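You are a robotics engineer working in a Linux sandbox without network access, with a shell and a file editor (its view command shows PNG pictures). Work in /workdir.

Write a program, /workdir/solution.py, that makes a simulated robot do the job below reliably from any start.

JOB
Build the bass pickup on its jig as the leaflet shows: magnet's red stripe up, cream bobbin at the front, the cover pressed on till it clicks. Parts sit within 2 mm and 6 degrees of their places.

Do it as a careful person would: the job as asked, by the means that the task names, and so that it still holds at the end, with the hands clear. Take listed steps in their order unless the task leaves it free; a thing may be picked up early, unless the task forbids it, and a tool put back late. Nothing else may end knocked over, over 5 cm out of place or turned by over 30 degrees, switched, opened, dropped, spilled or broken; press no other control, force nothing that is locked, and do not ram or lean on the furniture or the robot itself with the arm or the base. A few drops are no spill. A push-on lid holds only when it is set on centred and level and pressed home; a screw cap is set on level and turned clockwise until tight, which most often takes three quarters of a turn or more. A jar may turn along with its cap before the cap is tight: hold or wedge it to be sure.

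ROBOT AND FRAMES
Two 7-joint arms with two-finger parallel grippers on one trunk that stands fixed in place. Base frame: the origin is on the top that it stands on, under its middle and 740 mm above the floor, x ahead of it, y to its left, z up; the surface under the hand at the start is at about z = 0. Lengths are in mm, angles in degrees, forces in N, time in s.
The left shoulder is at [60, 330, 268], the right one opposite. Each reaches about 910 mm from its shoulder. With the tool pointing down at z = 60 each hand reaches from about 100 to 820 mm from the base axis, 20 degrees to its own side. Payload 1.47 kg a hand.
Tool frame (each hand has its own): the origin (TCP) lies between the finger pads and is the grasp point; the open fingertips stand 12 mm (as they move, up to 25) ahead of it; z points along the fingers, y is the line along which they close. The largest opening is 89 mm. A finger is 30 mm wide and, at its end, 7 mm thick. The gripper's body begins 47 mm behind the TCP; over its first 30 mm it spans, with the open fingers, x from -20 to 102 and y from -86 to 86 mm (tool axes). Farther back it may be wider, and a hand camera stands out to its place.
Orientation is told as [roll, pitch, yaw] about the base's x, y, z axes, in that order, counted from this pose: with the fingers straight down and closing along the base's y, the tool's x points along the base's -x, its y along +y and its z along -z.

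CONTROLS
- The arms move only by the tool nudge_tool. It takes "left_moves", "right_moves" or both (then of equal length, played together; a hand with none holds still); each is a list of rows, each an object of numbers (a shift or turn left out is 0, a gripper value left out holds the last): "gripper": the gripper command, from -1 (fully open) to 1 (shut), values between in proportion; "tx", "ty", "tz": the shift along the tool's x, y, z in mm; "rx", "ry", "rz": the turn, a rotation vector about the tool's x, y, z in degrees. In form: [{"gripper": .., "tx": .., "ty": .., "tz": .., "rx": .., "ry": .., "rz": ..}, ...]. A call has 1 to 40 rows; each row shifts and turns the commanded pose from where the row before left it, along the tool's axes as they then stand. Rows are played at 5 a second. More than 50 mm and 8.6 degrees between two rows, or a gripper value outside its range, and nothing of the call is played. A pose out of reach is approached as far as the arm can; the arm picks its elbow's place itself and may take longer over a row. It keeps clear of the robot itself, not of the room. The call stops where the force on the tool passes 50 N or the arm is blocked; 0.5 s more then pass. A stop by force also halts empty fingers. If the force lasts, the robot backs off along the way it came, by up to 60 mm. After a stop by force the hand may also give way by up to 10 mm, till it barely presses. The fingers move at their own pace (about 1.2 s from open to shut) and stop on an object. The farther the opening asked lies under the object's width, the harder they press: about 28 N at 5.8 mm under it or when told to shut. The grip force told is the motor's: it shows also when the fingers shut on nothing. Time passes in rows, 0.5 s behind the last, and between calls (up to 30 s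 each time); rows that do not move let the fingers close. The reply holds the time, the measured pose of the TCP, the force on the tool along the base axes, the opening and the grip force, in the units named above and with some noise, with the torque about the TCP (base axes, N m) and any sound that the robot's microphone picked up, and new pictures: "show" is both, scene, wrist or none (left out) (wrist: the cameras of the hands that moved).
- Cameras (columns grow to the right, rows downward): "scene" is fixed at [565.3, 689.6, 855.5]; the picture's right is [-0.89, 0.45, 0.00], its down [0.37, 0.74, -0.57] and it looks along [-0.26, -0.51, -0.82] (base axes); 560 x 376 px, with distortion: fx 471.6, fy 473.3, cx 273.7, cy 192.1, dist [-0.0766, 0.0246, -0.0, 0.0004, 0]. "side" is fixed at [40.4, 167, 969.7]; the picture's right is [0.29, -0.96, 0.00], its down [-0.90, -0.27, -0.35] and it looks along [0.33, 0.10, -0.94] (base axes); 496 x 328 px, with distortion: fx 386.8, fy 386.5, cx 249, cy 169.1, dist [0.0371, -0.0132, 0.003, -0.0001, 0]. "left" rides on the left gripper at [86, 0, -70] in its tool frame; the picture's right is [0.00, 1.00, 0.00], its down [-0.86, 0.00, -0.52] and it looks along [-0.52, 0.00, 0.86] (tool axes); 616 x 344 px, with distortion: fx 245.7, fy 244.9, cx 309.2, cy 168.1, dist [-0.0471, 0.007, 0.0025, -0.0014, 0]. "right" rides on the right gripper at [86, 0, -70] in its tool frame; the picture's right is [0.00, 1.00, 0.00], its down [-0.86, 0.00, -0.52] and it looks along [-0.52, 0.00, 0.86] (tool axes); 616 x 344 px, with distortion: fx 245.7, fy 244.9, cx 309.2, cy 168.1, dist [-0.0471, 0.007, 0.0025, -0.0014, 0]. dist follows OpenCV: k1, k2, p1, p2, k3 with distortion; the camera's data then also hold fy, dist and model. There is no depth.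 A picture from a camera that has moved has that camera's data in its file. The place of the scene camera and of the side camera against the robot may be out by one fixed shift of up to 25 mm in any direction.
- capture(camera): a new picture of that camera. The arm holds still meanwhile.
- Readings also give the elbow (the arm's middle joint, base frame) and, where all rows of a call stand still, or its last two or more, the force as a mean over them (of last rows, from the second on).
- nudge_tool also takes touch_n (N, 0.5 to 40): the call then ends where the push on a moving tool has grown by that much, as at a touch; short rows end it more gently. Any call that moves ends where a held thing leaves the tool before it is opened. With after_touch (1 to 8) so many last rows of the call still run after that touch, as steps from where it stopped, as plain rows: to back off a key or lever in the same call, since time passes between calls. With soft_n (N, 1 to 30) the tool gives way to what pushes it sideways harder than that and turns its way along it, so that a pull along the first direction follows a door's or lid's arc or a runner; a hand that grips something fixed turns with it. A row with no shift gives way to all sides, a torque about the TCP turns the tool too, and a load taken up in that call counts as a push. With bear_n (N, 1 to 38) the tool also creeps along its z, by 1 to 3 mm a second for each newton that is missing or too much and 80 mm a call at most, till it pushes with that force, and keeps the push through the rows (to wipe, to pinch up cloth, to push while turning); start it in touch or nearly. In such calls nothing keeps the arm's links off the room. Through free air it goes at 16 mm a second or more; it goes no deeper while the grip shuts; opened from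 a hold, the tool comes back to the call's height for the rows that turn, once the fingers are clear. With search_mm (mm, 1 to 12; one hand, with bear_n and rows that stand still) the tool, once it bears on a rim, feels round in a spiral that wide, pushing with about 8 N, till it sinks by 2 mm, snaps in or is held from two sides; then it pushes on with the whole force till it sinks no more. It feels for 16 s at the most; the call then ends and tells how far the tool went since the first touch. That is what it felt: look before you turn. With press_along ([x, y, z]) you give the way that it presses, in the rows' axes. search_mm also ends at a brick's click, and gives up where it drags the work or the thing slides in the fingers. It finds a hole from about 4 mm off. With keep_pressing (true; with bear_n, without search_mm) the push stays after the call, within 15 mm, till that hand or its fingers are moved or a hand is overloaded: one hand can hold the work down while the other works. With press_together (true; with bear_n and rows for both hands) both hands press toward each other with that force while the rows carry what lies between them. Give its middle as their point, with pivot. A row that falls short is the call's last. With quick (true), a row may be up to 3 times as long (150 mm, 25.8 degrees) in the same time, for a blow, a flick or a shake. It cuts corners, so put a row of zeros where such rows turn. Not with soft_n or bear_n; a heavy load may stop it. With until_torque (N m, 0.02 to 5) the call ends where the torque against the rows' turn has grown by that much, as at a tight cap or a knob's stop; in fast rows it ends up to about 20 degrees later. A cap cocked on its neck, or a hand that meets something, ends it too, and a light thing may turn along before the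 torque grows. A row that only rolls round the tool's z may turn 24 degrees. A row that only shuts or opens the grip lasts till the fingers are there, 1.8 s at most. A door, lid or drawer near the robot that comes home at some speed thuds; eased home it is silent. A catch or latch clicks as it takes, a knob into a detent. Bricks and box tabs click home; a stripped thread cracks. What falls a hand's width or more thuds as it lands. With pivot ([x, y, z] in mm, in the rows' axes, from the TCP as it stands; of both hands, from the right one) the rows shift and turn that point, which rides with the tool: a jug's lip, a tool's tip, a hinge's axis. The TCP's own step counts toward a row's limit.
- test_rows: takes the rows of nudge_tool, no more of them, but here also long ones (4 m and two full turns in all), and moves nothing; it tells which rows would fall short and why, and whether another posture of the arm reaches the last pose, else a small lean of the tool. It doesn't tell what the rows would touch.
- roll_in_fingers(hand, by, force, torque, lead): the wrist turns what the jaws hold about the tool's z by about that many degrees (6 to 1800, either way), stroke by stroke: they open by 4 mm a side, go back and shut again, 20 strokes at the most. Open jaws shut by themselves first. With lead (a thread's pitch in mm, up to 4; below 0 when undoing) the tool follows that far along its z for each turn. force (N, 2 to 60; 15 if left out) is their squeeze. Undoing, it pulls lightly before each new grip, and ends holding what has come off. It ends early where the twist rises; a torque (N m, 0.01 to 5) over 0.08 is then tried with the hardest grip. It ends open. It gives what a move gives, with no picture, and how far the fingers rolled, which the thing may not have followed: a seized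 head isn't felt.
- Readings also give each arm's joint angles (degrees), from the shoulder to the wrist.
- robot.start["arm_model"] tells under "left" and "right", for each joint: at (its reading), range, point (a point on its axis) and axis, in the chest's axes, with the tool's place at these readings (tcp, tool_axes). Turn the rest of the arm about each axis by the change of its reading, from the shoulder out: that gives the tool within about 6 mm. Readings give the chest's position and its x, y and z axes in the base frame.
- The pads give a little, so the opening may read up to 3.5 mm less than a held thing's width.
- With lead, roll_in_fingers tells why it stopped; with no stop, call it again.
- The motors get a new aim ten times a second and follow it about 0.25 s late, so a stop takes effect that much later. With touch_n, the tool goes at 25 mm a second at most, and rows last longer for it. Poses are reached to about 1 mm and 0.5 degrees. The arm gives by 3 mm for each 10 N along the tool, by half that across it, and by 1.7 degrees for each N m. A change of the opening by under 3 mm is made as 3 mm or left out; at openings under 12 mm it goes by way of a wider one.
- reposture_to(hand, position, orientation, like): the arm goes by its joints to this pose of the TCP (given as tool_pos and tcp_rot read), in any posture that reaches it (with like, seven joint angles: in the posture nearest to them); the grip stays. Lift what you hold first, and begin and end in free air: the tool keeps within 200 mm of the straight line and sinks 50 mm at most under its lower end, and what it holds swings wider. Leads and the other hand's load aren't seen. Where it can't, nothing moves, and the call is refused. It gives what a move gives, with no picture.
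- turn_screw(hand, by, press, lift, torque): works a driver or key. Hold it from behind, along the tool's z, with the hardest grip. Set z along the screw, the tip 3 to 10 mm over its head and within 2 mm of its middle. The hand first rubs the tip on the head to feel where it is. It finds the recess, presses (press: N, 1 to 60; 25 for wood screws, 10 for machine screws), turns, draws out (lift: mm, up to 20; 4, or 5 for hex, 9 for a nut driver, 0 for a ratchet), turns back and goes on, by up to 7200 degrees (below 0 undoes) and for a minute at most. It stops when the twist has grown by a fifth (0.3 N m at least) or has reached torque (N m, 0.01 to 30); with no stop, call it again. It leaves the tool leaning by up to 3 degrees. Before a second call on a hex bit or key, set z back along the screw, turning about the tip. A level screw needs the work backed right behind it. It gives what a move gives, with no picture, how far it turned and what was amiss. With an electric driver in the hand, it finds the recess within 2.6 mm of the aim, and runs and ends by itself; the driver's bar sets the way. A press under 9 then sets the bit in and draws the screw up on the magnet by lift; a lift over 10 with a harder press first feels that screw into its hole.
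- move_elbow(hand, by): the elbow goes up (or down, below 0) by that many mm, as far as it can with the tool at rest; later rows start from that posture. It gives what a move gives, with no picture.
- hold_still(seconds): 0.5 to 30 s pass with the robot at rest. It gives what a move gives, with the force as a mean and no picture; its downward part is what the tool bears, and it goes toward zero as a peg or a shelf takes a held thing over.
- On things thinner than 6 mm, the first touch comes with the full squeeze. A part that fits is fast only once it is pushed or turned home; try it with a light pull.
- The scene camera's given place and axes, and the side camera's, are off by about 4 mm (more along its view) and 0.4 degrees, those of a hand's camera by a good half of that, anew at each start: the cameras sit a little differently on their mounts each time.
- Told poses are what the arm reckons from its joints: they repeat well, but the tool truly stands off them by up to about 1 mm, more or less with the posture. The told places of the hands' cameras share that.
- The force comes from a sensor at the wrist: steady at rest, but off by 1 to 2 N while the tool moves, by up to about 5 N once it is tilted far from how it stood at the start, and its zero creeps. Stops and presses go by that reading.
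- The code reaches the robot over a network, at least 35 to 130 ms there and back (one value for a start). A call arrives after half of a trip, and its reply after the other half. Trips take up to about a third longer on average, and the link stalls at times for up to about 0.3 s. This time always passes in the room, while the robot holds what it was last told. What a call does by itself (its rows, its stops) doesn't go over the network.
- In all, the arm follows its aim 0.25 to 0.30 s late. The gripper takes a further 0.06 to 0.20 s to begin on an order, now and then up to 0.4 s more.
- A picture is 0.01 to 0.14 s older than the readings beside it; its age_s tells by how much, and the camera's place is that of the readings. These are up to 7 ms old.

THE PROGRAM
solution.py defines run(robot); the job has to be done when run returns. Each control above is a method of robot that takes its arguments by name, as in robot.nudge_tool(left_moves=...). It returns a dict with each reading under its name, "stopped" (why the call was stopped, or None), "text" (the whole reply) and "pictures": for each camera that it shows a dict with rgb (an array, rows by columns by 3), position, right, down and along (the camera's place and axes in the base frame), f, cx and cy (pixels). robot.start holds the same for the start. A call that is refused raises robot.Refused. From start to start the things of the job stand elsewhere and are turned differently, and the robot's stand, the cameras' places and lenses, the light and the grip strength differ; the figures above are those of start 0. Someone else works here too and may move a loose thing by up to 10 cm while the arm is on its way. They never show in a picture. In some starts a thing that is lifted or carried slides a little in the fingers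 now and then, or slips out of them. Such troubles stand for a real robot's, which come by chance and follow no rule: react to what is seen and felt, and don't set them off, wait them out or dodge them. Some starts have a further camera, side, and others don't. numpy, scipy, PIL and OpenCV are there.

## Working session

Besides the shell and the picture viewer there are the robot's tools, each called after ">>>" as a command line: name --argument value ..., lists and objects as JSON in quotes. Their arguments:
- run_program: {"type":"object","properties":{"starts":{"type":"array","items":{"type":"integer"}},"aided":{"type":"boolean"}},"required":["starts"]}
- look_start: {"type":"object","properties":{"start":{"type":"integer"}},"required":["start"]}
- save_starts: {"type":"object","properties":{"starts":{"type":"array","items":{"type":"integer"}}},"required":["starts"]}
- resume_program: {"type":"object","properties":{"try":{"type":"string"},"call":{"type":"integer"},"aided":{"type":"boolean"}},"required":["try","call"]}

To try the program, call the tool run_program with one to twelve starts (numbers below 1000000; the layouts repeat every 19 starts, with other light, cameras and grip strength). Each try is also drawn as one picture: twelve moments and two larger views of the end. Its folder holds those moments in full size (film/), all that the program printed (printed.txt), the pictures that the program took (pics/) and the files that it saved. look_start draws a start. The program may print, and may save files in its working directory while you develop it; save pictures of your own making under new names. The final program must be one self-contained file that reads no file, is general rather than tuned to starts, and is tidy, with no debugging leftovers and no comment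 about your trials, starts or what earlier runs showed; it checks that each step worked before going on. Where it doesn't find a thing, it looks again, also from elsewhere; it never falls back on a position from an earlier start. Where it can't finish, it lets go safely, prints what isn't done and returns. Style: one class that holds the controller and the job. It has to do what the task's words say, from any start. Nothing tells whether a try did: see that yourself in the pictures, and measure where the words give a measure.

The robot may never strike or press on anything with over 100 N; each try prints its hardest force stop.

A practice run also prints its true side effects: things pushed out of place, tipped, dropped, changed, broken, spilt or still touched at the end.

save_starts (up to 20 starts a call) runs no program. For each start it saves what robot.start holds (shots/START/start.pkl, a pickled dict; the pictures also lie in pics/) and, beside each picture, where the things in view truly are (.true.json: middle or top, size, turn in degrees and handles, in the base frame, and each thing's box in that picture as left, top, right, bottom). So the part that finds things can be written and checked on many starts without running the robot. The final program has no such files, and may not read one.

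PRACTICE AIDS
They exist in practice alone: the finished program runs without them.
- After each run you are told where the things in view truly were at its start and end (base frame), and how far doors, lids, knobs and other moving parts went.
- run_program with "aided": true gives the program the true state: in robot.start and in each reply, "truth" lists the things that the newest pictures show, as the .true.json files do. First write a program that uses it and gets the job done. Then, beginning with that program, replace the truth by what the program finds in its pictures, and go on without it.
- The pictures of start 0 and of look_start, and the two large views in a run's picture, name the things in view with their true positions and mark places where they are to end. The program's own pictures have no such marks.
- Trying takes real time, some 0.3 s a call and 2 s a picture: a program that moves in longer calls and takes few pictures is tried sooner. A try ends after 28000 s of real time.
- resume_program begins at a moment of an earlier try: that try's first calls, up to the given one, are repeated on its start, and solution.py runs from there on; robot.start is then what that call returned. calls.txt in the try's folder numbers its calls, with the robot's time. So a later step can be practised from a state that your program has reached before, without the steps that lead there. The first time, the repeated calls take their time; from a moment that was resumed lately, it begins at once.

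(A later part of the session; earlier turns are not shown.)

```bash
cd /workdir && sed -n 520,980p main.py
```

```text
            print(f"The arm stays twisted: {refusal}")
        self.settle()

    def behind(self, place):
        return carry(inv(self.jig), (*place, 0))[1]

    def go(self, goal, cruise=CRUISE, rest=1, show="none", opening=None):
        poses = self.path(self.route(goal, cruise), 30 if self.held else 45) + [goal] * rest
        size = 5 if self.behind(SHOULDER[self.hand]) > 0 else 40
        for first in range(0, len(poses), size):
            self.raise_elbow()
            if not self.follow(poses[first:first + size], opening, show if first + size >= len(poses) else "none"):
                raise RuntimeError(f"the {self.hand} hand did not get where it was sent")

    def park(self):
        """Swing the arm away from the jig, but no nearer to the wall than the leaflet stands."""
        shoulder, jig = SHOULDER[self.hand], self.jig[:2, 3]
        limit = max(self.behind(self.leaflet[:2, 3]) + 100, self.behind(shoulder) + 30)
        ahead, places = bearing(jig - shoulder), [shoulder + 230 * unit(jig - shoulder)]
        for radius in (230, 320, 400):
            for swing in range(0, 101, 5):
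                place = shoulder + radius * heading(ahead + swing * np.sign(shoulder[1]))
                if self.behind(place) > limit:
                    break
                places.append(place)
        place = max(places, key=lambda place: norm(place - jig))
        halfway = shoulder + max(norm(place - shoulder), 300) * unit(unit(place - shoulder) + heading(ahead))
        poses = [frame((*at, PARK_HEIGHT), bearing(at - shoulder) - 180) @ DOWN for at in (halfway, place)]
        self.go(poses[0], PARK_HEIGHT, opening=FULL_OPENING)
        self.raise_elbow()
        if not self.move(poses[1]):
            raise RuntimeError(f"the {self.hand} arm could not be parked")

    def change_hands(self):
        self.park()
        self.hand = OTHER[self.hand]
        if self.hand in self.jig_by_hand:
            self.jig = self.jig_by_hand[self.hand]
        else:
            self.calibrate()

    # Choosing poses

    @staticmethod
    def same(thing, other):
        return thing is other or (thing.kind.upright is other.kind.upright and thing.kind.upright is not POLE)

    def obstacles(self, place, skip=None):
        jig = [top_face(148, 78, 6.5), top_face(192, 22, 3), top_face(120, 32, 18)]
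        jig += [carry(self.built[kind.name], kind.solid) for kind in PARTS if kind.name in self.built]
        jig += [carry(inv(self.jig) @ self.seat_in(hole), POLE.solid) for hole in self.filled]
        ring = arc(0, 0, 0, 1, 24)[:, :3]
        columns = [ring * radius + (*foot, z) for z in range(0, 400, 20)
                   for foot, radius in ((SHOULDER["left"], 65), (SHOULDER["right"], 65), ((0, 0), 45))]
        sheet = carry(self.leaflet @ frame(roll=54) @ frame((0, 164, 0)), top_face(460, 328, 4, 10))
        loose = [carry(thing.pose, thing.kind.solid) for thing in self.things
                 if thing.score > thing.kind.likely and not (skip and self.same(thing, skip))]
        points = np.vstack([carry(self.jig, np.vstack(jig)), *columns, sheet, self.wood, *loose])
        return points[norm(points[:, :2] - place, axis=1) < 200 + points[:, 2]]

    @staticmethod
    def crowding(pose, opening, obstacles):
        points = carry(inv(pose), obstacles)
        points = points[(points[:, 2] < 35) & (abs(points[:, 1]) < 110)]
        near = points[abs(points[:, 0]) < 25]
        return 4 * max(0, 2.5 - clearance(near, finger_boxes(opening))) + max(0, 12 - clearance(points, BODY_BOXES))

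    def wrist_radius(self, pose):
        return norm(pose[:2, 3] - 300 * pose[:2, 2] - SHOULDER[self.hand])

    def suits_the_arm(self, pose):
        return (180 < self.wrist_radius(pose) < 700 and abs(self.winding(pose) + 180) < 158 and pose[2, 2] < -0.5
                and carry(pose, np.vstack(corners(BODY_BOXES)))[:, 2].min() > 6)

    def within_reach(self, pose, approach):
        place = pose[:2, 3]
        if not (self.way_out(place, 30) or self.wrist_radius(pose) > 600 or tilt_of(pose) > 25
                or norm(place - self.tool(OTHER[self.hand])[:2, 3]) < 300):
            return True
        rows = self.rows_for(self.path(self.route(raised(pose, approach)) + [pose], 200, 60))[0]
        try:
            return "every row is in reach" in self.robot.test_rows(**{self.hand + "_moves": rows})["text"]
        except self.robot.Refused:
            return False

    def choose(self, options, skip=None, approach=45.0, worst=np.inf):
        """The cheapest option that the arm reaches, with crowding and a wound-up wrist counted in."""
        options = [option for option in options if self.suits_the_arm(option.pose)]
        if not options:
            return None
        obstacles = self.obstacles(options[0].pose[:2, 3], skip)
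        for option in options:
            radius = self.wrist_radius(option.pose)
            option.cost += (self.crowding(option.pose, option.opening, obstacles)
                            + (abs(self.winding(option.pose) + 180) / 130) ** 3 + max(0, 210 - radius, radius - 660) / 10)
        ranked = sorted((option for option in options if option.cost < worst), key=lambda option: option.cost)
        refused = []
        for option in ranked:
            if any(norm(to_step(inv(pose) @ option.pose)[3:]) < 5 for pose in refused):
                continue
            if self.within_reach(option.pose, approach):
                return option
            refused.append(option.pose)
            if len(refused) >= 16:
                break
        return None

    @staticmethod
    def grasp_option(thing, local, width, cost=0.0, direct=False):
        """A grasp; a direct one leaves the fingers room to set the thing on the jig."""
        return SimpleNamespace(pose=thing.pose @ local, local=local, width=width, cost=cost, direct=direct,
                               opening=min(width + 2 * FINGER_GAP, FULL_OPENING))

    def grasps(self, thing):
        kind, doubt = thing.kind, 3 * self.letdowns_at(thing.pose)
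        holds = [(*grip, slide, slide in kind.slides) for grip in kind.grips for slide in kind.slides + kind.long_slides]
        holds += [(*grip, slide, False) for grip in kind.end_grips for slide in (0, 5, 10)]
        options = []
        for (yaw, width, slide, direct), tips, lean in product(holds, kind.tips, kind.leans):
            cost = slide / 6 + abs(lean) / 8 + (tips - kind.tips[0]) / 2 + 4 * (not direct)
            for shift in {slide, -slide}:
                local = hand_pose((*(shift * heading(yaw)), tips + abs(lean) / 8), yaw, lean, width)
                options.append(self.grasp_option(thing, local, width, cost + doubt * self.random.random(), direct))
        return options

    def plan_grasp(self, thing):
        grasp = self.choose(self.grasps(thing), thing)
        if grasp is None:
            self.change_hands()
            grasp = self.choose(self.grasps(thing), thing)
        if grasp is None:
            raise RuntimeError(f"neither hand reaches the {thing.kind.name}")
        return grasp

    # Seeing

    def view_of(self, camera, picture):
        told = np.eye(4)
        u, _, vt = np.linalg.svd(np.array([picture["right"], picture["down"], picture["along"]], float).T)
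        told[:3, :3], told[:3, 3] = u @ vt, picture["position"]
        on_hand = camera in SHOULDER
        return SimpleNamespace(camera=camera, told=told, classes=None,
                               image=cv2.GaussianBlur(np.asarray(picture["rgb"], np.float32), (0, 0), 0.6),
                               focal=np.array([picture["f"], picture.get("fy", picture["f"])]),
                               centre=np.array([picture["cx"], picture["cy"]]), dist=picture.get("dist", np.zeros(5)),
                               tool=self.tool(camera) if on_hand else np.eye(4),
                               fingers=finger_boxes(self.readings[camera + "_opening"]) if on_hand else [])

    def look(self, pose, cruise=CRUISE, **options):
        self.go(pose, cruise, rest=3, show="wrist", **options)
        pictures = self.readings.pop("pictures", None) or {}
        if self.hand not in pictures:
            pictures = self.robot.capture(camera=self.hand)["pictures"]
        return self.view_of(self.hand, pictures[self.hand])

    def look_from(self, place, height, yaws):
        """One picture of a place from about each of these directions, as far as the arm can."""
        views = []
        for yaw in yaws:
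            choice = self.choose([SimpleNamespace(pose=hand_pose((*place, height), yaw + turn, lean, FULL_OPENING),
                                                  opening=FULL_OPENING, cost=abs(turn) / 15 + abs(lean) / 8)
                                  for turn in (0, 25, -25) for lean in (0, 20, -15)], approach=0, worst=12)
            if choice:
                views.append(self.look(choice.pose, opening=FULL_OPENING))
        return views

    def look_round(self, place, height, offset=0):
        self.untwist_arm()
        yaws = [bearing(place - SHOULDER[self.hand]) + winding + offset for winding in CAMERA_ROUND]
        return self.look_from(place, height, yaws if self.winding(self.aim[self.hand]) < -180 else yaws[::-1])

    def camera(self, view):
        return view.told @ self.mount.get(view.camera, np.eye(4))

    def project(self, view, points, camera=None):
        camera = self.camera(view) if camera is None else camera
        local = (points - camera[:3, 3].astype(points.dtype)) @ camera[:3, :3].astype(points.dtype)
        depth = np.maximum(local[..., 2], 1e-3)
        x, y = np.clip(local[..., 0] / depth, -2, 2), np.clip(local[..., 1] / depth, -2, 2)
        k1, k2, p1, p2, k3 = map(float, view.dist)
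        r = x * x + y * y
        bent = np.stack([x * k + 2 * p1 * x * y + p2 * (r + 2 * x * x), y * k + p1 * (r + 2 * y * y) + 2 * p2 * x * y], -1)
        return bent * view.focal.astype(points.dtype) + view.centre.astype(points.dtype)

    def cover_up(self, view, layer, solids):
        for solid in solids:
            cv2.fillConvexPoly(layer, cv2.convexHull(np.round(self.project(view, solid)).astype(np.int32)), 0)
        return layer

    def past_the_fingers(self, view):
        fingers = [carry(view.tool, finger) for finger in corners(view.fingers, 1.0)]
        return self.cover_up(view, np.ones(view.image.shape[:2], np.float32), fingers)

    def mark_changes(self, view, before):
        """Class as steel whatever differs from an earlier picture from the same pose, fitted poles aside."""
        sheet = carry(self.jig, top_face(160, 100, 25, 1000))
        shift = cv2.getPerspectiveTransform(*[np.float32(self.project(each, sheet)) for each in (before, view)])
        old, new = traits(cv2.warpPerspective(before.image, shift, view.image.shape[1::-1])), traits(view.image)
        new -= np.median(new - old, (0, 1))
        near = np.ones((3, 3))
        rise, fall = new - cv2.dilate(old, near), cv2.erode(old, near) - new
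        beyond = np.maximum(rise * [1, 1, 1.2], fall * [0.25, 1, 0]).max(2)
        changed = cv2.morphologyEx(np.float32(ramp(beyond, 0.05, 0.11)), cv2.MORPH_CLOSE, near)
        stub = np.vstack([arc(0, 0, z, POLE_RADIUS + 1.2, 12)[:, :3] for z in (19, POLE_LENGTH)])
        self.cover_up(view, changed, [carry(self.seat_in(hole), stub) for hole in self.filled | self.seem_filled])
        changed = cv2.morphologyEx(changed, cv2.MORPH_OPEN, np.ones((5, 5)))
        free = self.past_the_fingers(view)
        view.classes = {STEEL: changed * free, MAT: free, SEEN: free}
        return view

    def sample(self, view, points, colours):
        """The class maps at these points; all are zero behind the fingers and outside the picture."""
        if view.classes is None:
            free = self.past_the_fingers(view)
            view.classes = [layer * free for layer in np.moveaxis(colour_classes(view.image), 2, 0)]
        pixels = self.project(view, points.astype(np.float32))
        return np.array([cv2.remap(view.classes[colour], pixels, None, cv2.INTER_LINEAR) for colour in colours])

    def mosaic(self, views, centre, half, height, cell, colours):
        axis = cell * np.arange(-(half // cell), half // cell + 1)
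        x, y = np.meshgrid(centre[0] + axis, centre[1] + axis)
        points = np.dstack([x, y, np.full_like(x, height)]).astype(np.float32)
        total = 0
        for view in views:
            eye = self.camera(view)[:3, 3].tolist()
            squared = (points[..., 0] - eye[0]) ** 2 + (points[..., 1] - eye[1]) ** 2 + (height - eye[2]) ** 2
            total = total + self.sample(view, points, [*colours, SEEN]) * (200 * (eye[2] - height) / squared) ** 2
        return dict(zip(colours, total / (total[-1] + 1e-3))), points

    def search(self, kind, views, centre, radius, allowed=None, floor=0.0):
        """The places within a circle that match a kind's pattern best, for things resting at this height."""
        axis = kind.cell * np.arange(-(kind.reach // kind.cell), kind.reach // kind.cell + 1)
        x, y = np.meshgrid(axis, axis)
        colours = sorted({term[1] for term in kind.pattern(x, y)})
        maps, points = self.mosaic(views, centre, radius + kind.reach, floor + kind.face, kind.cell, colours)
        best, best_yaw = np.zeros((2, *points.shape[:2]), np.float32)
        for yaw in kind.yaws:
            cos, sin = heading(yaw)
            score = 1.0
            for region, colour, at_none, at_all in kind.pattern(cos * x + sin * y, cos * y - sin * x):
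                if colour == MAT and floor > 15:
                    continue
                share = cv2.filter2D(maps[colour], -1, np.float32(region / region.sum()), borderType=cv2.BORDER_CONSTANT)
                score = score * np.maximum(at_none + (at_all - at_none) * share, 0)
            best_yaw[score > best] = yaw
            best = np.maximum(best, score)
        keep = (best > 0.05) & (norm(points[..., :2] - centre, axis=2) <= radius)
        places, scores, yaws = points[keep].astype(float), best[keep], best_yaw[keep]
        if allowed:
            scores *= allowed(places)
        found = []
        while len(found) < kind.count and scores.any():
            at = scores.argmax()
            found.append(SimpleNamespace(kind=kind, score=float(scores[at]), pose=frame((*places[at, :2], floor), yaws[at])))
            scores[norm(places - places[at], axis=1) < 0.75 * kind.reach] = 0
        return found

    @staticmethod
    def finer(kind):
        return SimpleNamespace(**{**vars(kind), "cell": 0.7, "yaws": range(0, 180, 3) if kind.by_end else [0]})

    def align(self, kind, guess, views, spread):
        """Rough pose in all six freedoms, by sampling for the best match of the colour pattern."""
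        x, y = self.random.uniform(-kind.reach, kind.reach, (2, 30000))
        terms = [(np.c_[x[region], y[region], np.full(region.sum(), kind.face)][:250], *rest)
                 for region, *rest in kind.pattern(x, y)]
        mean, scatter = np.zeros(6), np.diag(np.square(spread))
        for _ in range(16):
            steps = self.random.multivariate_normal(mean, scatter, 160)
            turns = Rotation.from_rotvec(steps[:, 3:], degrees=True).as_matrix()
            score = -0.004 * ((steps / spread) ** 2).sum(1)
            for points, colour, at_none, at_all in terms:
                placed = carry(guess, points @ turns.transpose(0, 2, 1) + steps[:, None, :3])
                share, seen = sum(self.sample(view, placed, [colour, SEEN]).sum(2) for view in views)
                score += np.log(np.maximum(at_none + (at_all - at_none) * share / (seen + 1), 0.01))
            best = steps[np.argsort(-score)[:24]]
            mean, scatter = best.mean(0), 0.6 * np.cov(best.T) + 0.4 * scatter
        return guess @ from_step(mean)

    def screened(self, view, points, pose, boxes, margin=0.0):
        eye = carry(inv(pose), self.camera(view)[:3, 3])
        rays = carry(inv(pose), points) - eye
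        rays[rays == 0] = 1e-9
        hidden = np.zeros(len(points), bool)
        for low, high in boxes:
            a, b = (low - margin - eye) / rays, (high + margin - eye) / rays
            enter, leave = np.minimum(a, b).max(1), np.maximum(a, b).min(1)
            hidden |= (enter < leave) & (enter < 1) & (leave > 0)
        return hidden

    def visible_edges(self, view, outline, pose, screens):
        points, depth = carry(pose, outline[:, :3]), outline[:, 6]
        pixels = self.project(view, points)
        tangent = self.project(view, carry(pose, outline[:, :3] + 0.3 * outline[:, 3:6])) - pixels
        normal = tangent[:, ::-1] * [1, -1] / (norm(tangent, axis=1)[:, None] + 1e-9)
        wall = abs(((self.project(view, points + depth[:, None] * pose[:3, 2]) - pixels) * normal).sum(1))
        outward = np.c_[outline[:, 4], -outline[:, 3], 0 * depth] @ pose[:3, :3].T
        facing = ((self.camera(view)[:3, 3] - points) * outward).sum(1) > 0
        seen = (depth == 0) | (facing & (wall > 3)) | ((depth < 0) & (~facing | (wall < 0.6)))
        seen &= np.all((pixels > 4) & (pixels < np.array(view.image.shape[1::-1]) - 5), axis=1)
        seen &= ~self.screened(view, points, view.tool, view.fingers, 1.0)
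        for screen_pose, boxes in screens:
            seen &= ~self.screened(view, points, screen_pose, boxes)
        return outline[seen, :3], pixels[seen], normal[seen]

    @staticmethod
    def nearest_edges(view, pixels, normal, reach):
        offsets = np.arange(-reach - 1, reach + 1.01, 0.25)
        profile = 0
        for side in (-1, 0, 1):
            at = (pixels + side * normal[:, ::-1] * [1, -1])[:, None] + offsets[:, None] * normal[:, None]
            profile = profile + cv2.remap(view.image, at.astype(np.float32), None, cv2.INTER_CUBIC) / 3
        slope = norm(profile[:, 4:] - profile[:, :-4], axis=2)
        before, here, after, offsets = slope[:, :-2], slope[:, 1:-1], slope[:, 2:], offsets[3:-3]
        merit = (here >= before) * (here > after) * np.sqrt(here) * np.exp(-0.5 * (offsets / (0.7 * reach)) ** 2)
        best = (np.arange(len(pixels)), merit.argmax(1))
        curve = np.minimum(before[best] - 2 * here[best] + after[best], -1e-6)
        offset = offsets[best[1]] + 0.125 * (before[best] - after[best]) / curve
        return pixels + offset[:, None] * normal, (merit[best] > 0) & (here[best] > 2.5)

    def fit(self, outline, guess, views, spread, screens=(), reaches=(6, 4, 2.5, 1.5, 1.5)):
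        """Pose of an outline, and the share of it that lies on edges.

        With twelve values in spread, the last six are for the camera's mount, which is fitted too.
        """
        spread, hand = np.array(spread, float), views[0].camera
        state = np.zeros(len(spread))

        def misses(state):
            pose, mount = guess @ from_step(state), from_step(state[6:]) if len(state) > 6 else self.mount.get(hand)
            return np.concatenate([[]] + [
                ((self.project(view, carry(pose, points), view.told @ mount) - edges) * normal).sum(1)
                for view, points, edges, normal in matches])

        for reach in reaches:
            if len(state) > 6:
                self.mount[hand] = from_step(state[6:])
            matches, expected = [], 0
            for view in views:
                points, pixels, normal = self.visible_edges(view, outline, guess @ from_step(state), screens)
                if len(pixels):
                    edges, found = self.nearest_edges(view, pixels, normal, reach)
                    matches.append((view, points[found], edges[found], normal[found]))
                    expected += len(pixels)
            miss = misses(state)
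            slopes = np.array([(misses(state + 1e-3 * axis) - miss) / 1e-3 for axis in np.eye(len(state))]).T
            for _ in range(4):
                weighted = slopes.T / (1 + (miss / max(0.4, reach / 4)) ** 2)
                change = -np.linalg.solve(weighted @ slopes + np.diag(spread ** -2), weighted @ miss + state / spread ** 2)
                state, miss = state + change, miss + slopes @ change
        return guess @ from_step(state), (abs(miss) < 0.7).sum() / max(expected, len(outline) / 4)

    def screens(self, skip=None):
        """The parts on the jig, as boxes that hide edges behind them."""
        screens = [(self.jig, [box((-59, 59), (-15, 15), (7, 17))])]
        for kind in PARTS:
            if kind.name in self.built and kind is not skip:
                length, width, _ = kind.size
                screens.append((self.jig @ self.built[kind.name],
                                [box((-length / 2, length / 2), (-width / 2, width / 2), (0, kind.face - 0.5))]))
        return screens

    # Finding things

    def turn_and_look(self):
        start = self.aim[self.hand]
        way = 90 if self.winding(start) < -180 else -90
        views = []
        for turn in range(1, 4):
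            if abs(self.winding(start) + way * turn + 180) < 165:
                if not self.move(start @ frame(yaw=-way * turn), rest=3, opening=FULL_OPENING, show="wrist"):
                    break
                views.append(self.view_of(self.hand, self.readings["pictures"][self.hand]))
        return views

    def off_the_robot(self, places, margin):
        feet = ((SHOULDER["left"], 65), (SHOULDER["right"], 65), (np.zeros(2), 45))
        return np.all([norm(places[:, :2] - foot, axis=1) > radius + margin for foot, radius in feet], 0)

    def find_jig(self):
        """Find the jig and the leaflet from afar, park one arm and measure the jig with the other."""
        pictures = self.robot.start["pictures"]
        views = [self.view_of(hand, pictures[hand]) for hand in SHOULDER if hand in pictures]
        for self.hand in SHOULDER:
            views += self.turn_and_look()
        sources = [views] + [[self.view_of(name, picture)] for name, picture in pictures.items() if name not in SHOULDER]
        for source in sources:
            for jig in self.search(JIG, source, (350, 0), 650, lambda places: self.off_the_robot(places, 70)):
                leaflets = self.search(LEAFLET, source, jig.pose[:2, 3], 420)
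                if jig.score < 0.35 or not leaflets:
                    continue
                self.leaflet = leaflets[0].pose
                self.jig = jig.pose @ frame(yaw=0 if carry(inv(jig.pose), self.leaflet[:3, 3])[1] > 0 else 180)
                self.hand = max(SHOULDER, key=lambda hand: norm(self.jig[:2, 3] - SHOULDER[hand]) + self.behind(SHOULDER[hand]))
                try:
                    self.change_hands()
                    return
                except RuntimeError as trouble:
                    print(f"Looking for the jig again: {trouble}")
        raise RuntimeError("the jig was not found")

    def calibrate(self):
        """Measure the jig and how this hand's camera sits on its mount, from four sides."""
        views = self.look_round(self.jig[:2, 3], 110)
        found = self.search(JIG, views, self.jig[:2, 3], 40) if len(views) > 2 else []
        if not found:
            raise RuntimeError("the jig is not where it seemed to be")
        if not self.jig_by_hand:
            self.jig = found[0].pose @ frame(yaw=0 if found[0].pose[:2, 0] @ self.jig[:2, 0] > 0 else 180)
        outline = JIG_BASE if self.built else np.r_[JIG_BASE, JIG_BLOCK]
        pose, quality = self.fit(outline, self.jig, views, LYING_FLAT + (3, 3, 3, 0.3, 0.3, 0.3), self.screens(),
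                                 (10, 7, 5, 4, 3, 2, 1.5, 1.5))
        if quality < 0.55:
            raise RuntimeError("the jig could not be measured")
        self.jig = frame((*pose[:2, 3], 0), yaw_of(pose))
        if not self.jig_by_hand:
            turned = self.jig @ frame(yaw=180)
            self.jig = max((self.jig, turned), key=lambda jig: self.lettering(views, jig))
            self.note_things(views + self.look_round(self.jig[:2, 3], 235, 20), self.jig[:2, 3], 400)
        self.jig_by_hand[self.hand] = self.jig

    def lettering(self, views, jig):
        """How much print there is where the jig, in this pose, would have the word FRONT."""
        strip = carry(jig @ frame((0, -31, 0)), top_face(50, 8, 6.4, 0.7))[None]
        amount = 0
        for view in views:
            if carry(inv(jig), self.camera(view)[:3, 3])[1] < 20:
                shades = cv2.remap(view.image, self.project(view, strip).astype(np.float32), None, cv2.INTER_LINEAR).mean(2)
                amount = max(amount, np.mean(shades < 0.8 * np.percentile(shades, 75)))
        return amount

    def on_the_table(self, places, margin):
        """Which places lie between the robot and the leaflet, and this far off the robot's feet."""
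        along, behind, _ = carry(inv(self.leaflet), places).T
        return self.off_the_robot(places, margin) & (places[:, 0] > 0) & (behind < np.where(abs(along) < 215, -5, 40))

    def beside_jig(self, places):
        x, y, _ = carry(inv(self.jig), places).T
        return np.minimum(slab(x, y, 148, 78), slab(x, y, 192, 22))

    def deck(self):
        """The height of the top of what stands on the jig."""
        return max([18.0] + [kind.seat[2] + kind.face for kind in PARTS if kind.name in self.built])

    def unclaimed(self, places, margin=4.0):
        """Which places lie on the table beside the jig and the parts."""
        free = self.on_the_table(places, 5) & (self.beside_jig(places) > 2)
        for part in self.things:
            if part.kind.upright is not POLE and part.score > part.kind.likely:
                free &= slab(*carry(inv(part.pose), places).T[:2], *part.kind.size[:2]) > margin
        return free

    def note_wood(self, views, centre, radius):
        """Map the wooden rests and the rack, which the fingers have to stay clear of."""
        self.wood = self.wood[norm(self.wood[:, :2] - centre, axis=1) > radius]
        for height in (6, 11):
            maps, points = self.mosaic(views, centre, radius, height, 1.5, [WOOD])
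            wood = points[cv2.erode(maps[WOOD], np.ones((2, 2))) > 0.55] + [0, 0, 1]
            self.wood = np.r_[self.wood, wood[self.unclaimed(wood, 2) & (norm(wood[:, :2] - centre, axis=1) <= radius)]]
```

```bash
cd /workdir && sed -n 980,1437p main.py
```

```text
    def note_bare_mat(self, views, centre, radius):
        maps, points = self.mosaic(views, centre, radius, 0, 15, [MAT])
        bare = points[cv2.erode(maps[MAT], np.ones((5, 5))) > 0.6][:, :2]
        self.bare = np.r_[self.bare[norm(self.bare - centre, axis=1) > radius], bare[norm(bare - centre, axis=1) <= radius]]

    def note_things(self, views, centre, radius):
        """Replace what is known within a circle by what these pictures show."""
        self.things = [thing for thing in self.things if norm(thing.pose[:2, 3] - centre) > radius]
        for kind in [*PARTS, *self.fallen]:
            if kind.upright.name not in self.built:
                found = self.search(kind, views, centre, radius, lambda places: self.on_the_table(places, 10))
                if norm(centre - self.jig[:2, 3]) < radius:
                    found += self.search(kind, views, self.jig[:2, 3], 70, floor=self.deck())
                best = max([thing.score for thing in found], default=0)
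                self.things += [thing for thing in found if thing.score > max(0.12, 0.8 * best)]
        self.note_wood(views, centre, radius)
        self.note_bare_mat(views, centre, radius)
        poles = [thing for kind in (POLE, LYING_POLE) for thing in self.search(kind, views, centre, radius, self.unclaimed)]
        for pole in sorted(poles, key=lambda pole: -pole.score):
            rivals = [thing for thing in self.things if thing.kind in (POLE, LYING_POLE) and thing.kind is not pole.kind]
            alone = all(norm(rival.pose[:2, 3] - pole.pose[:2, 3]) > 20 for rival in rivals)
            if pole.score > (0.25 if alone else 0.58):
                self.things.append(pole)

    def survey(self, place, height=150, radius=210):
        reach = place - SHOULDER[self.hand]
        centre = self.in_the_open(SHOULDER[self.hand] + min(norm(reach), 600) * unit(reach))
        views = self.look_round(centre, height)
        if views:
            self.note_things(views, centre, radius + norm(centre - place) / 2)

    def letdowns_at(self, pose):
        return sum(norm(place - pose[:2, 3]) < 10 for place in self.letdowns)

    def poles_on_jig(self, views):
        """Matches for poles on each level of the jig, and for poles that are in or over a hole."""
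        def on_level(outer, inner):
            def allowed(places):
                x, y, _ = carry(inv(self.jig), places).T
                return (slab(x, y, *outer) < 0) & (slab(x, y, *inner) > 0)
            return allowed

        def at_holes(places):
            return cKDTree(self.hole_places()).query(places[:, :2])[0] < 2.5

        searches = [(kind, on_level(*bounds), floor) for floor, *bounds in JIG_LEVELS for kind in (POLE, LYING_POLE)]
        searches += [(POLE, at_holes, PLATE_TOP + height) for height in (0, 9, POLE_LENGTH)]
        return [pole for kind, allowed, floor in searches
                for pole in self.search(kind, views, self.jig[:2, 3], 85, allowed, floor)]

    def find_stray_pole(self):
        """A pole that has fallen onto the jig, if there is one; those that seem to be in a hole are noted."""
        if self.before_poles[0].camera != self.hand:
            self.change_hands()
        self.untwist_arm()
        views = [self.look(before.tool, opening=FULL_OPENING) for before in self.before_poles]
        self.seem_filled = set()
        for _ in POLE_HOLES:
            found = self.poles_on_jig(list(map(self.mark_changes, views, self.before_poles)))
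            pole = max((pole for pole in found if self.letdowns_at(pole.pose) < 3), key=lambda pole: pole.score, default=None)
            if pole is None or pole.score < 0.45:
                break
            distances = norm(self.hole_places() - pole.pose[:2, 3], axis=1)
            if distances.min() > 2.5 or pole.pose[2, 3] > PLATE_TOP + 1:
                pole.pose = self.search(self.finer(pole.kind), views, pole.pose[:2, 3], 3, floor=pole.pose[2, 3])[0].pose
                return pole
            self.seem_filled.add(int(distances.argmin()))
        return None

    def find(self, *kinds):
        """The most promising loose thing of these kinds, surveying further afield as needed."""
        if self.look_again_at is not None:
            place, self.look_again_at = self.look_again_at, None
            self.survey(place)
        ring = [carry(self.jig, (*(230 * heading(angle)), 0))[:2] for angle in range(0, 360, 60)]
        places = [self.jig[:2, 3]] + ring
        while True:
            merits = [(thing.score / thing.kind.likely * 0.8 ** self.letdowns_at(thing.pose), thing)
                      for thing in self.things if thing.kind in kinds]
            merit, thing = max(merits, key=lambda pair: pair[0] + 2 * (pair[1].kind is POLE and pair[0] > 1.2),
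                               default=(0, None))
            if thing and (merit > 1 or not places):
                return thing
            if not places:
                raise RuntimeError(f"no {kinds[0].name} was found")
            self.survey(places.pop(0))

    # Handling things

    def locate(self, kind, views, near):
        """A part of this kind near a pose, flat on the table or leaning on something, with the fit's quality."""
        found = self.search(kind, views, near[:2, 3], 40, floor=near[2, 3])
        if not found:
            return SimpleNamespace(score=0, quality=0)
        part, guess = found[0], found[0].pose
        part.pose, part.quality = self.fit(kind.outline, guess, views, LYING_FLAT)
        to_beat = part.quality + 0.05
        for _ in range(3):
            rough = self.align(kind, raised(guess, 5), views, (5, 5, 8, 9, 9, 4))
            pose, quality = self.fit(kind.outline, rough, views, ANY_POSE)
            if quality > to_beat and carry(pose, top_face(*kind.size[:2], 0, 200))[:, 2].min() > -2.5:
                part.pose, part.quality, to_beat = pose, quality, quality
            if part.quality > 0.75:
                break
        return part

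    def measure(self, thing, grasp):
        """Look at a part from two sides, or from all if it may have fallen over, and fit its pose."""
        upright, place, yaw = thing.kind.upright, thing.pose[:2, 3], yaw_of(grasp.pose @ DOWN)
        if self.fallen:
            views = self.look_round(place, 85)
        else:
            views = self.look_from(place, 85, [yaw + (90 if self.winding(grasp.pose) < -180 else -90)])
        views.append(self.look(raised(grasp.pose, 55), opening=FULL_OPENING))
        best = max((self.locate(kind, views, thing.pose) for kind in (upright, *self.fallen)),
                   key=lambda part: part.score * part.quality)
        if best.quality < (0.5 if self.letdowns_at(thing.pose) else 0.62) or best.score < best.kind.likely - 0.14:
            raise RuntimeError(f"the {upright.name} could not be measured")
        thing.kind, thing.pose = best.kind, best.pose
        self.things = [other for other in self.things if other.kind.upright is not upright] + [thing]
        self.note_wood(views, thing.pose[:2, 3], 60)

    def measure_pole(self, pole, grasp):
        views = [self.look(raised(grasp.pose, 45), opening=32)]
        found = self.search(POLE, views, pole.pose[:2, 3], 5)
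        if not found or found[0].score < 0.25:
            raise RuntimeError("no pole stands there")
        pole.pose = self.fit(POLE.outline, found[0].pose, views, (2, 2) + (0.01,) * 4, reaches=(2.5, 2, 1.5))[0]
        grasp.pose = pole.pose @ grasp.local

    def measure_lying_pole(self, pole):
        views = self.look_round(pole.pose[:2, 3], 80)
        found = self.search(self.finer(LYING_POLE), views, pole.pose[:2, 3], 10) if views else []
        if not found or found[0].score < 0.25:
            raise RuntimeError("no pole lies there")
        pole.pose = found[0].pose
        self.note_wood(views, pole.pose[:2, 3], 60)

    def take(self, thing, grasp):
        self.go(thing.pose @ raised(grasp.local, 42), opening=grasp.opening)
        self.move(thing.pose @ raised(grasp.local, thing.kind.size[2] + 8), 5)
        self.settle()
        if self.lower(grasp.pose, 5) > 3:
            raise RuntimeError(f"the fingers met something beside the {thing.kind.name}")
        self.grip(0)
        if abs(self.opening() - grasp.width) > 2.5:
            self.grip(grasp.opening)
            raise RuntimeError(f"the {thing.kind.name} is not between the fingers")
        local = inv(self.tool()) @ thing.pose
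        local[1, 3] = inv(grasp.local)[1, 3]
        self.held = SimpleNamespace(kind=thing.kind, pose=local, width=self.opening(), opening=grasp.opening)
        self.target, self.things = None, [other for other in self.things if other is not thing]
        self.rise(45)

    def release(self, draw_back=False):
        held, self.held = self.held, None
        self.grip(held.opening)
        if draw_back:
            self.move(self.aim[self.hand] @ frame((0, 0, -20)), 8)
        self.rise(45, stride=50)

    def free_spots(self):
        """Places on the mat within easy reach, the roomiest and nearest first."""
        spots = np.array([spot for spot in self.bare if 330 < norm(spot - SHOULDER[self.hand]) < 560
                          and norm(spot - self.jig[:2, 3]) < 330 and not self.way_out(spot)])
        if not len(spots):
            return spots
        taken = np.vstack([self.obstacles(spot)[::3, :2] for spot in spots[::25]] + self.letdowns)
        room = np.minimum(cKDTree(taken).query(spots)[0], 100)
        return spots[np.argsort(norm(spots - self.tool()[:2, 3], axis=1) / 10 - room)]

    def put_down(self):
        """Set what the hand holds on a free spot of the mat, turned so that it is easy to take again."""
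        kind = self.held.kind
        for spot in self.free_spots()[:24:2]:
            options, obstacles = [], self.obstacles(spot)
            for turn in range(0, 360, 30):
                thing = SimpleNamespace(kind=kind, score=1.0, pose=frame((*spot, 0), turn))
                later = min(self.crowding(grasp.pose, grasp.opening, obstacles) + abs(self.wrist_radius(grasp.pose) - 400) / 50
                            for grasp in self.raising_grasps(thing)) if kind.by_end else 0
                options.append(SimpleNamespace(pose=thing.pose @ inv(self.held.pose), thing=thing,
                                               opening=self.held.opening, cost=later))
            choice = self.choose(options, worst=12)
            if choice:
                self.target = choice.thing
                self.go(raised(choice.pose, 45), max(choice.pose[2, 3] + 55, CRUISE + 15))
                self.move(raised(choice.pose, 14), 8)
                self.move(raised(choice.pose, -6), 2, touch_n=3)
                self.release(draw_back=kind is not POLE and tilt_of(choice.pose) > 30)
                self.things.append(choice.thing)
                return
        raise RuntimeError(f"there is no room to put the {kind.name} down")

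    def let_go(self):
        """Lower whatever is still held straight down until it bears, and open there."""
        self.settle()
        self.look_again_at = self.tool()[:2, 3]
        if self.held:
            self.lower(raised(self.tool(), -self.tool()[2, 3]), 6)
            self.release()

    def raising_grasps(self, thing):
        """Leaning grips with a corner of the fingers near either end of a lying thing."""
        (length, width, _), (cos, sin) = thing.kind.size, heading(-RAISING_LEAN)
        local = hand_pose((0.32 * length - 15 * cos, 0, 15 * sin - 0.3), 0, RAISING_LEAN, width)
        return [self.grasp_option(thing, frame(yaw=yaw) @ local, width) for yaw in (0, 180)]

    def turn_over(self, thing):
        """Right a thing that lies the wrong way up or, if there is no room for that, move it to an open place."""
        kind, grasp, righted = thing.kind, self.plan_grasp(thing), thing.kind.righted
        if kind.by_end:
            around = carry(inv(thing.pose), self.obstacles(thing.pose[:2, 3], thing))
            free = np.min(slab(*around.T[:2], *kind.size[:2]), initial=np.inf) > 5 and tilt_of(thing.pose) < 10
            raising = free and not self.letdowns_at(thing.pose) % 2 and self.choose(self.raising_grasps(thing), thing, worst=6)
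            grasp, righted = (raising, frame(yaw=yaw_of(raising.local @ DOWN)) @ righted) if raising else (grasp, None)
        self.take(thing, grasp)
        if righted is not None:
            self.held.kind, self.held.pose = kind.upright, self.held.pose @ righted
        self.put_down()
        if righted is not None and kind is not LYING_POLE:
            self.look_again_at = self.things.pop().pose[:2, 3]

    def pick_up(self, kind):
        """Take a part in a grip that suits the jig, first righting it or moving it to an open place if need be."""
        for _ in range(5):
            self.target = part = self.find(kind, *self.fallen)
            self.measure(part, self.plan_grasp(part))
            if part.kind is not kind:
                self.turn_over(part)
                continue
            grasp = self.plan_grasp(part)
            self.take(part, grasp)
            if grasp.direct:
                return
            self.put_down()
        raise RuntimeError(f"the {kind.name} could not be taken the right way")

    def pick_up_pole(self):
        """Take a standing pole, first standing a lying one on its end if there is no other."""
        for _ in range(5):
            self.target = pole = self.find(POLE, LYING_POLE)
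            grasp = self.plan_grasp(pole)
            if pole.kind is POLE:
                self.measure_pole(pole, grasp)
                self.take(pole, grasp)
                return
            self.measure_lying_pole(pole)
            self.turn_over(pole)
        raise RuntimeError("the pole could not be stood up")

    def clear_jig(self):
        """Move poles that have fallen onto the jig to the table."""
        for _ in range(4):
            self.target = pole = self.find_stray_pole()
            if pole is None:
                return
            self.take(pole, self.plan_grasp(pole))
            self.put_down()
        raise RuntimeError("there are still poles lying on the jig")

    # Building

    def seat_of(self, kind):
        if kind is PLATE:
            return self.jig @ frame(kind.seat)
        return self.jig @ raised(self.built[PLATE.name], -PLATE.seat[2]) @ frame(kind.seat)

    def seat_in(self, hole):
        bobbin, x = POLE_HOLES[hole]
        return self.jig @ self.built[bobbin.name] @ frame((x, 0, PLATE_TOP - bobbin.seat[2]))

    def hole_places(self):
        return np.array([self.seat_in(hole)[:2, 3] for hole in range(len(POLE_HOLES))])

    def check_hold(self, view):
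        """Measure the part in the fingers; one picture judges distance poorly, so only a clear slide counts."""
        kind, guess = self.held.kind, view.tool @ self.held.pose
        spread = np.array((0.5, 4, 4, 6, 0.4, 0.4) if kind is PLATE else (4, 0.5, 4, 0.3, 6, 0.4))
        pose, quality = self.fit(kind.outline, guess, [view], spread)
        for _ in range(3):
            if quality < 0.75:
                again = self.fit(kind.outline, self.align(kind, guess, [view], spread * 1.3), [view], spread)
                pose, quality = max((pose, quality), again, key=lambda result: result[1])
        if quality < 0.5:
            raise RuntimeError(f"the {kind.name} could not be measured in the fingers")
        shift, sight = pose[:3, 3] - guess[:3, 3], unit(guess[:3, 3] - self.camera(view)[:3, 3])
        if norm(np.cross(shift, sight)) > 1.3 or abs(shift @ sight) > 5 or norm(to_step(inv(guess) @ pose)[3:]) > 3:
            self.held.pose = inv(view.tool) @ pose

    def insert(self, seat):
        """Carry the held part over its seat and lower it in, with up to three goes."""
        kind = self.held.kind
        if kind is POLE:
            seat = seat @ frame(yaw=-yaw_of(inv(self.held.pose) @ DOWN))
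        choice = self.choose([SimpleNamespace(pose=raised(seat @ frame(yaw=turn) @ inv(self.held.pose), 12), turn=turn,
                                              opening=self.held.opening, cost=4.0 * (turn % 180 != 0))
                              for turn in range(0, 360, 30 if kind is POLE else 180)])
        if choice is None:
            raise RuntimeError(f"the {kind.name} cannot be brought to the jig in this grip")
        seat = seat @ frame(yaw=choice.turn)
        clear = (50 if self.deck() > 30 else 41) - seat[2, 3]
        for attempt in range(3):
            above = raised(seat @ inv(self.held.pose), clear + 8)
            if kind is POLE:
                self.go(above, above[2, 3])
            else:
                self.check_hold(self.look(above, above[2, 3]))
            aside = 0.8 * heading(self.random.uniform(0, 360)) * (attempt > 0)
            goal = frame((*aside, 0)) @ seat @ inv(self.held.pose)
            self.move(raised(goal, clear), 3)
            self.settle()
            if self.feel_way_in(goal):
                return
            self.rise(above[2, 3] - self.tool()[2, 3] + 10, stride=50)
        raise RuntimeError(f"the {kind.name} did not go in")

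    def feel_way_in(self, goal):
        """Lower the held part, feeling round wherever it bears too early; whether it has entered."""
        kind = self.held.kind
        gap = self.lower(raised(goal, kind.let_go)) + kind.let_go
        for turn in range(3):
            if gap <= kind.entered + (turn > 0):
                break
            self.play([{}, {}, {}], bear_n=8, search_mm=5, press_along=np.round(-self.tool()[2, :3], 3).tolist())
            self.settle()
            before, gap = gap, self.tool()[2, 3] - goal[2, 3]
            if before - gap < 3:
                break
        return gap <= kind.entered + 1

    def press_home(self):
        """Push the cover down, still in the grip, until it clicks."""
        for _ in range(9):
            if self.clicked or abs(self.readings[self.hand + "_ft_force"][2]) > 40:
                break
            self.move(raised(self.aim[self.hand], -2), 1, rest=2)
        if not self.clicked:
            raise RuntimeError("the cover did not click")
        self.move(raised(self.tool(), 0.3), 2)

    def is_seated(self, kind):
        """Measure whether a part sits in its place on the jig, and note how it lies there."""
        seat = self.seat_of(kind)
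        views = self.look_round(seat[:2, 3], 100)
        if not views or not any(found.score > 0.25 for found in self.search(kind, views, seat[:2, 3], 6, floor=seat[2, 3])):
            return False
        pose, quality = self.fit(kind.outline, seat, views, (3, 3, 3, 2, 3, 3), self.screens(), (4, 3, 2, 1.5, 1.5))
        if quality < 0.5:
            return False
        self.things = [thing for thing in self.things if thing.kind.upright is not kind]
        off = to_step(inv(seat) @ pose)
        if norm(off[:2]) > 1.8 or off[2] > 1.6 or abs(off[3]) > 4 or abs(off[4]) > 1.5 or abs(off[5]) > 3:
            self.things.append(SimpleNamespace(kind=kind, score=1.0, pose=pose))
            return False
        pose = inv(self.jig) @ pose
        self.built[kind.name] = frame((*pose[:2, 3], kind.seat[2]), yaw_of(pose))
        self.before_poles = views
        return True

    def is_filled(self, hole):
        """Feel with the shut fingers, turned across the row, whether a pole's top stands over this hole."""
        top, outward = raised(self.seat_in(hole), POLE_LENGTH), np.sign(POLE_HOLES[hole][0].seat[1])
        outward *= np.sign(top[:3, 1] @ self.jig[:3, 1])
        probe = self.choose([SimpleNamespace(pose=top @ frame(pitch=pitch, roll=roll) @ hand_pose((0, 5 * outward, 0), turn),
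                                             opening=0, cost=abs(pitch + roll) / 4)
                             for turn in (90, 270) for pitch, roll in ((0, 0), (7, 0), (-7, 0), (0, 7), (0, -7))])
        if probe is None:
            raise RuntimeError("the hole cannot be felt")
        self.go(raised(probe.pose, 18), probe.pose[2, 3] + 45, opening=0)
        self.grip(0)
        self.settle()
        gap = self.lower(raised(probe.pose, -3)) - 3
        self.rise(40)
        if gap > 2.5:
            raise RuntimeError("something stands too high over the hole")
        return gap > -1.6

    def fit_part(self, kind, again):
        self.fallen = [lie for lie in FALLEN if again and lie.upright is kind]
        if again and (kind is not COVER or self.clicked) and self.is_seated(kind):
            return
        if self.clicked:
            raise RuntimeError("the cover clicked but is not seen to sit right")
        self.pick_up(kind)
        self.insert(self.seat_of(kind))
        if kind is COVER:
            self.press_home()
        self.release()
        if not self.is_seated(kind):
            raise RuntimeError(f"the {kind.name} does not sit right")

    def fit_pole(self, hole, again):
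        if again:
            self.clear_jig()
        if not ((again or hole in self.seem_filled) and self.is_filled(hole)):
            self.pick_up_pole()
            self.insert(self.seat_in(hole))
            self.release()
            self.look_again_at = self.jig[:2, 3]
            if not self.is_filled(hole):
                raise RuntimeError("the pole does not stand in its hole")
            self.look_again_at = None
        self.filled.add(hole)

    def recover(self):
        """Get the hand free and clear after a setback."""
        if self.target is not None and self.look_again_at is None:
            self.look_again_at = self.target.pose[:2, 3]
            self.letdowns.append(self.look_again_at)
            self.things = [thing for thing in self.things if thing is not self.target]
        self.target = None
        self.settle()
        self.rise(max(CRUISE - self.tool()[2, 3], 0), stride=30)
        if self.held:
            try:
                self.put_down()
            except RuntimeError as trouble:
                print(f"Setback: {trouble}")
                self.let_go()
            self.target = None

    def persist(self, step, subject):
        for attempt in range(ATTEMPTS):
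            try:
                if attempt:
                    self.recover()
                step(subject, attempt > 0)
                return
            except RuntimeError as trouble:
                print(f"Setback: {trouble}")
        raise RuntimeError("too many setbacks")

    def build(self):
        self.find_jig()
        for kind in PARTS[:-1]:
            self.persist(self.fit_part, kind)
        self.survey(self.jig[:2, 3], 200, 280)
        for hole in range(len(POLE_HOLES)):
            self.persist(self.fit_pole, hole)
        self.persist(self.fit_part, COVER)

    def run(self):
        try:
            self.build()
            print("The pickup is built and the cover has clicked.")
        except RuntimeError as trouble:
            missing = [kind.name for kind in PARTS if kind.name not in self.built]
            print(f"Stopped: {trouble}. Not fitted: {', '.join(missing)}; poles in: {len(self.filled)} of 8.")
        try:
            self.recover()
            self.rise(100, stride=45)
        except RuntimeError as trouble:
            print(f"While clearing the hand: {trouble}")


def run(robot):
    PickupBuilder(robot).run()
```

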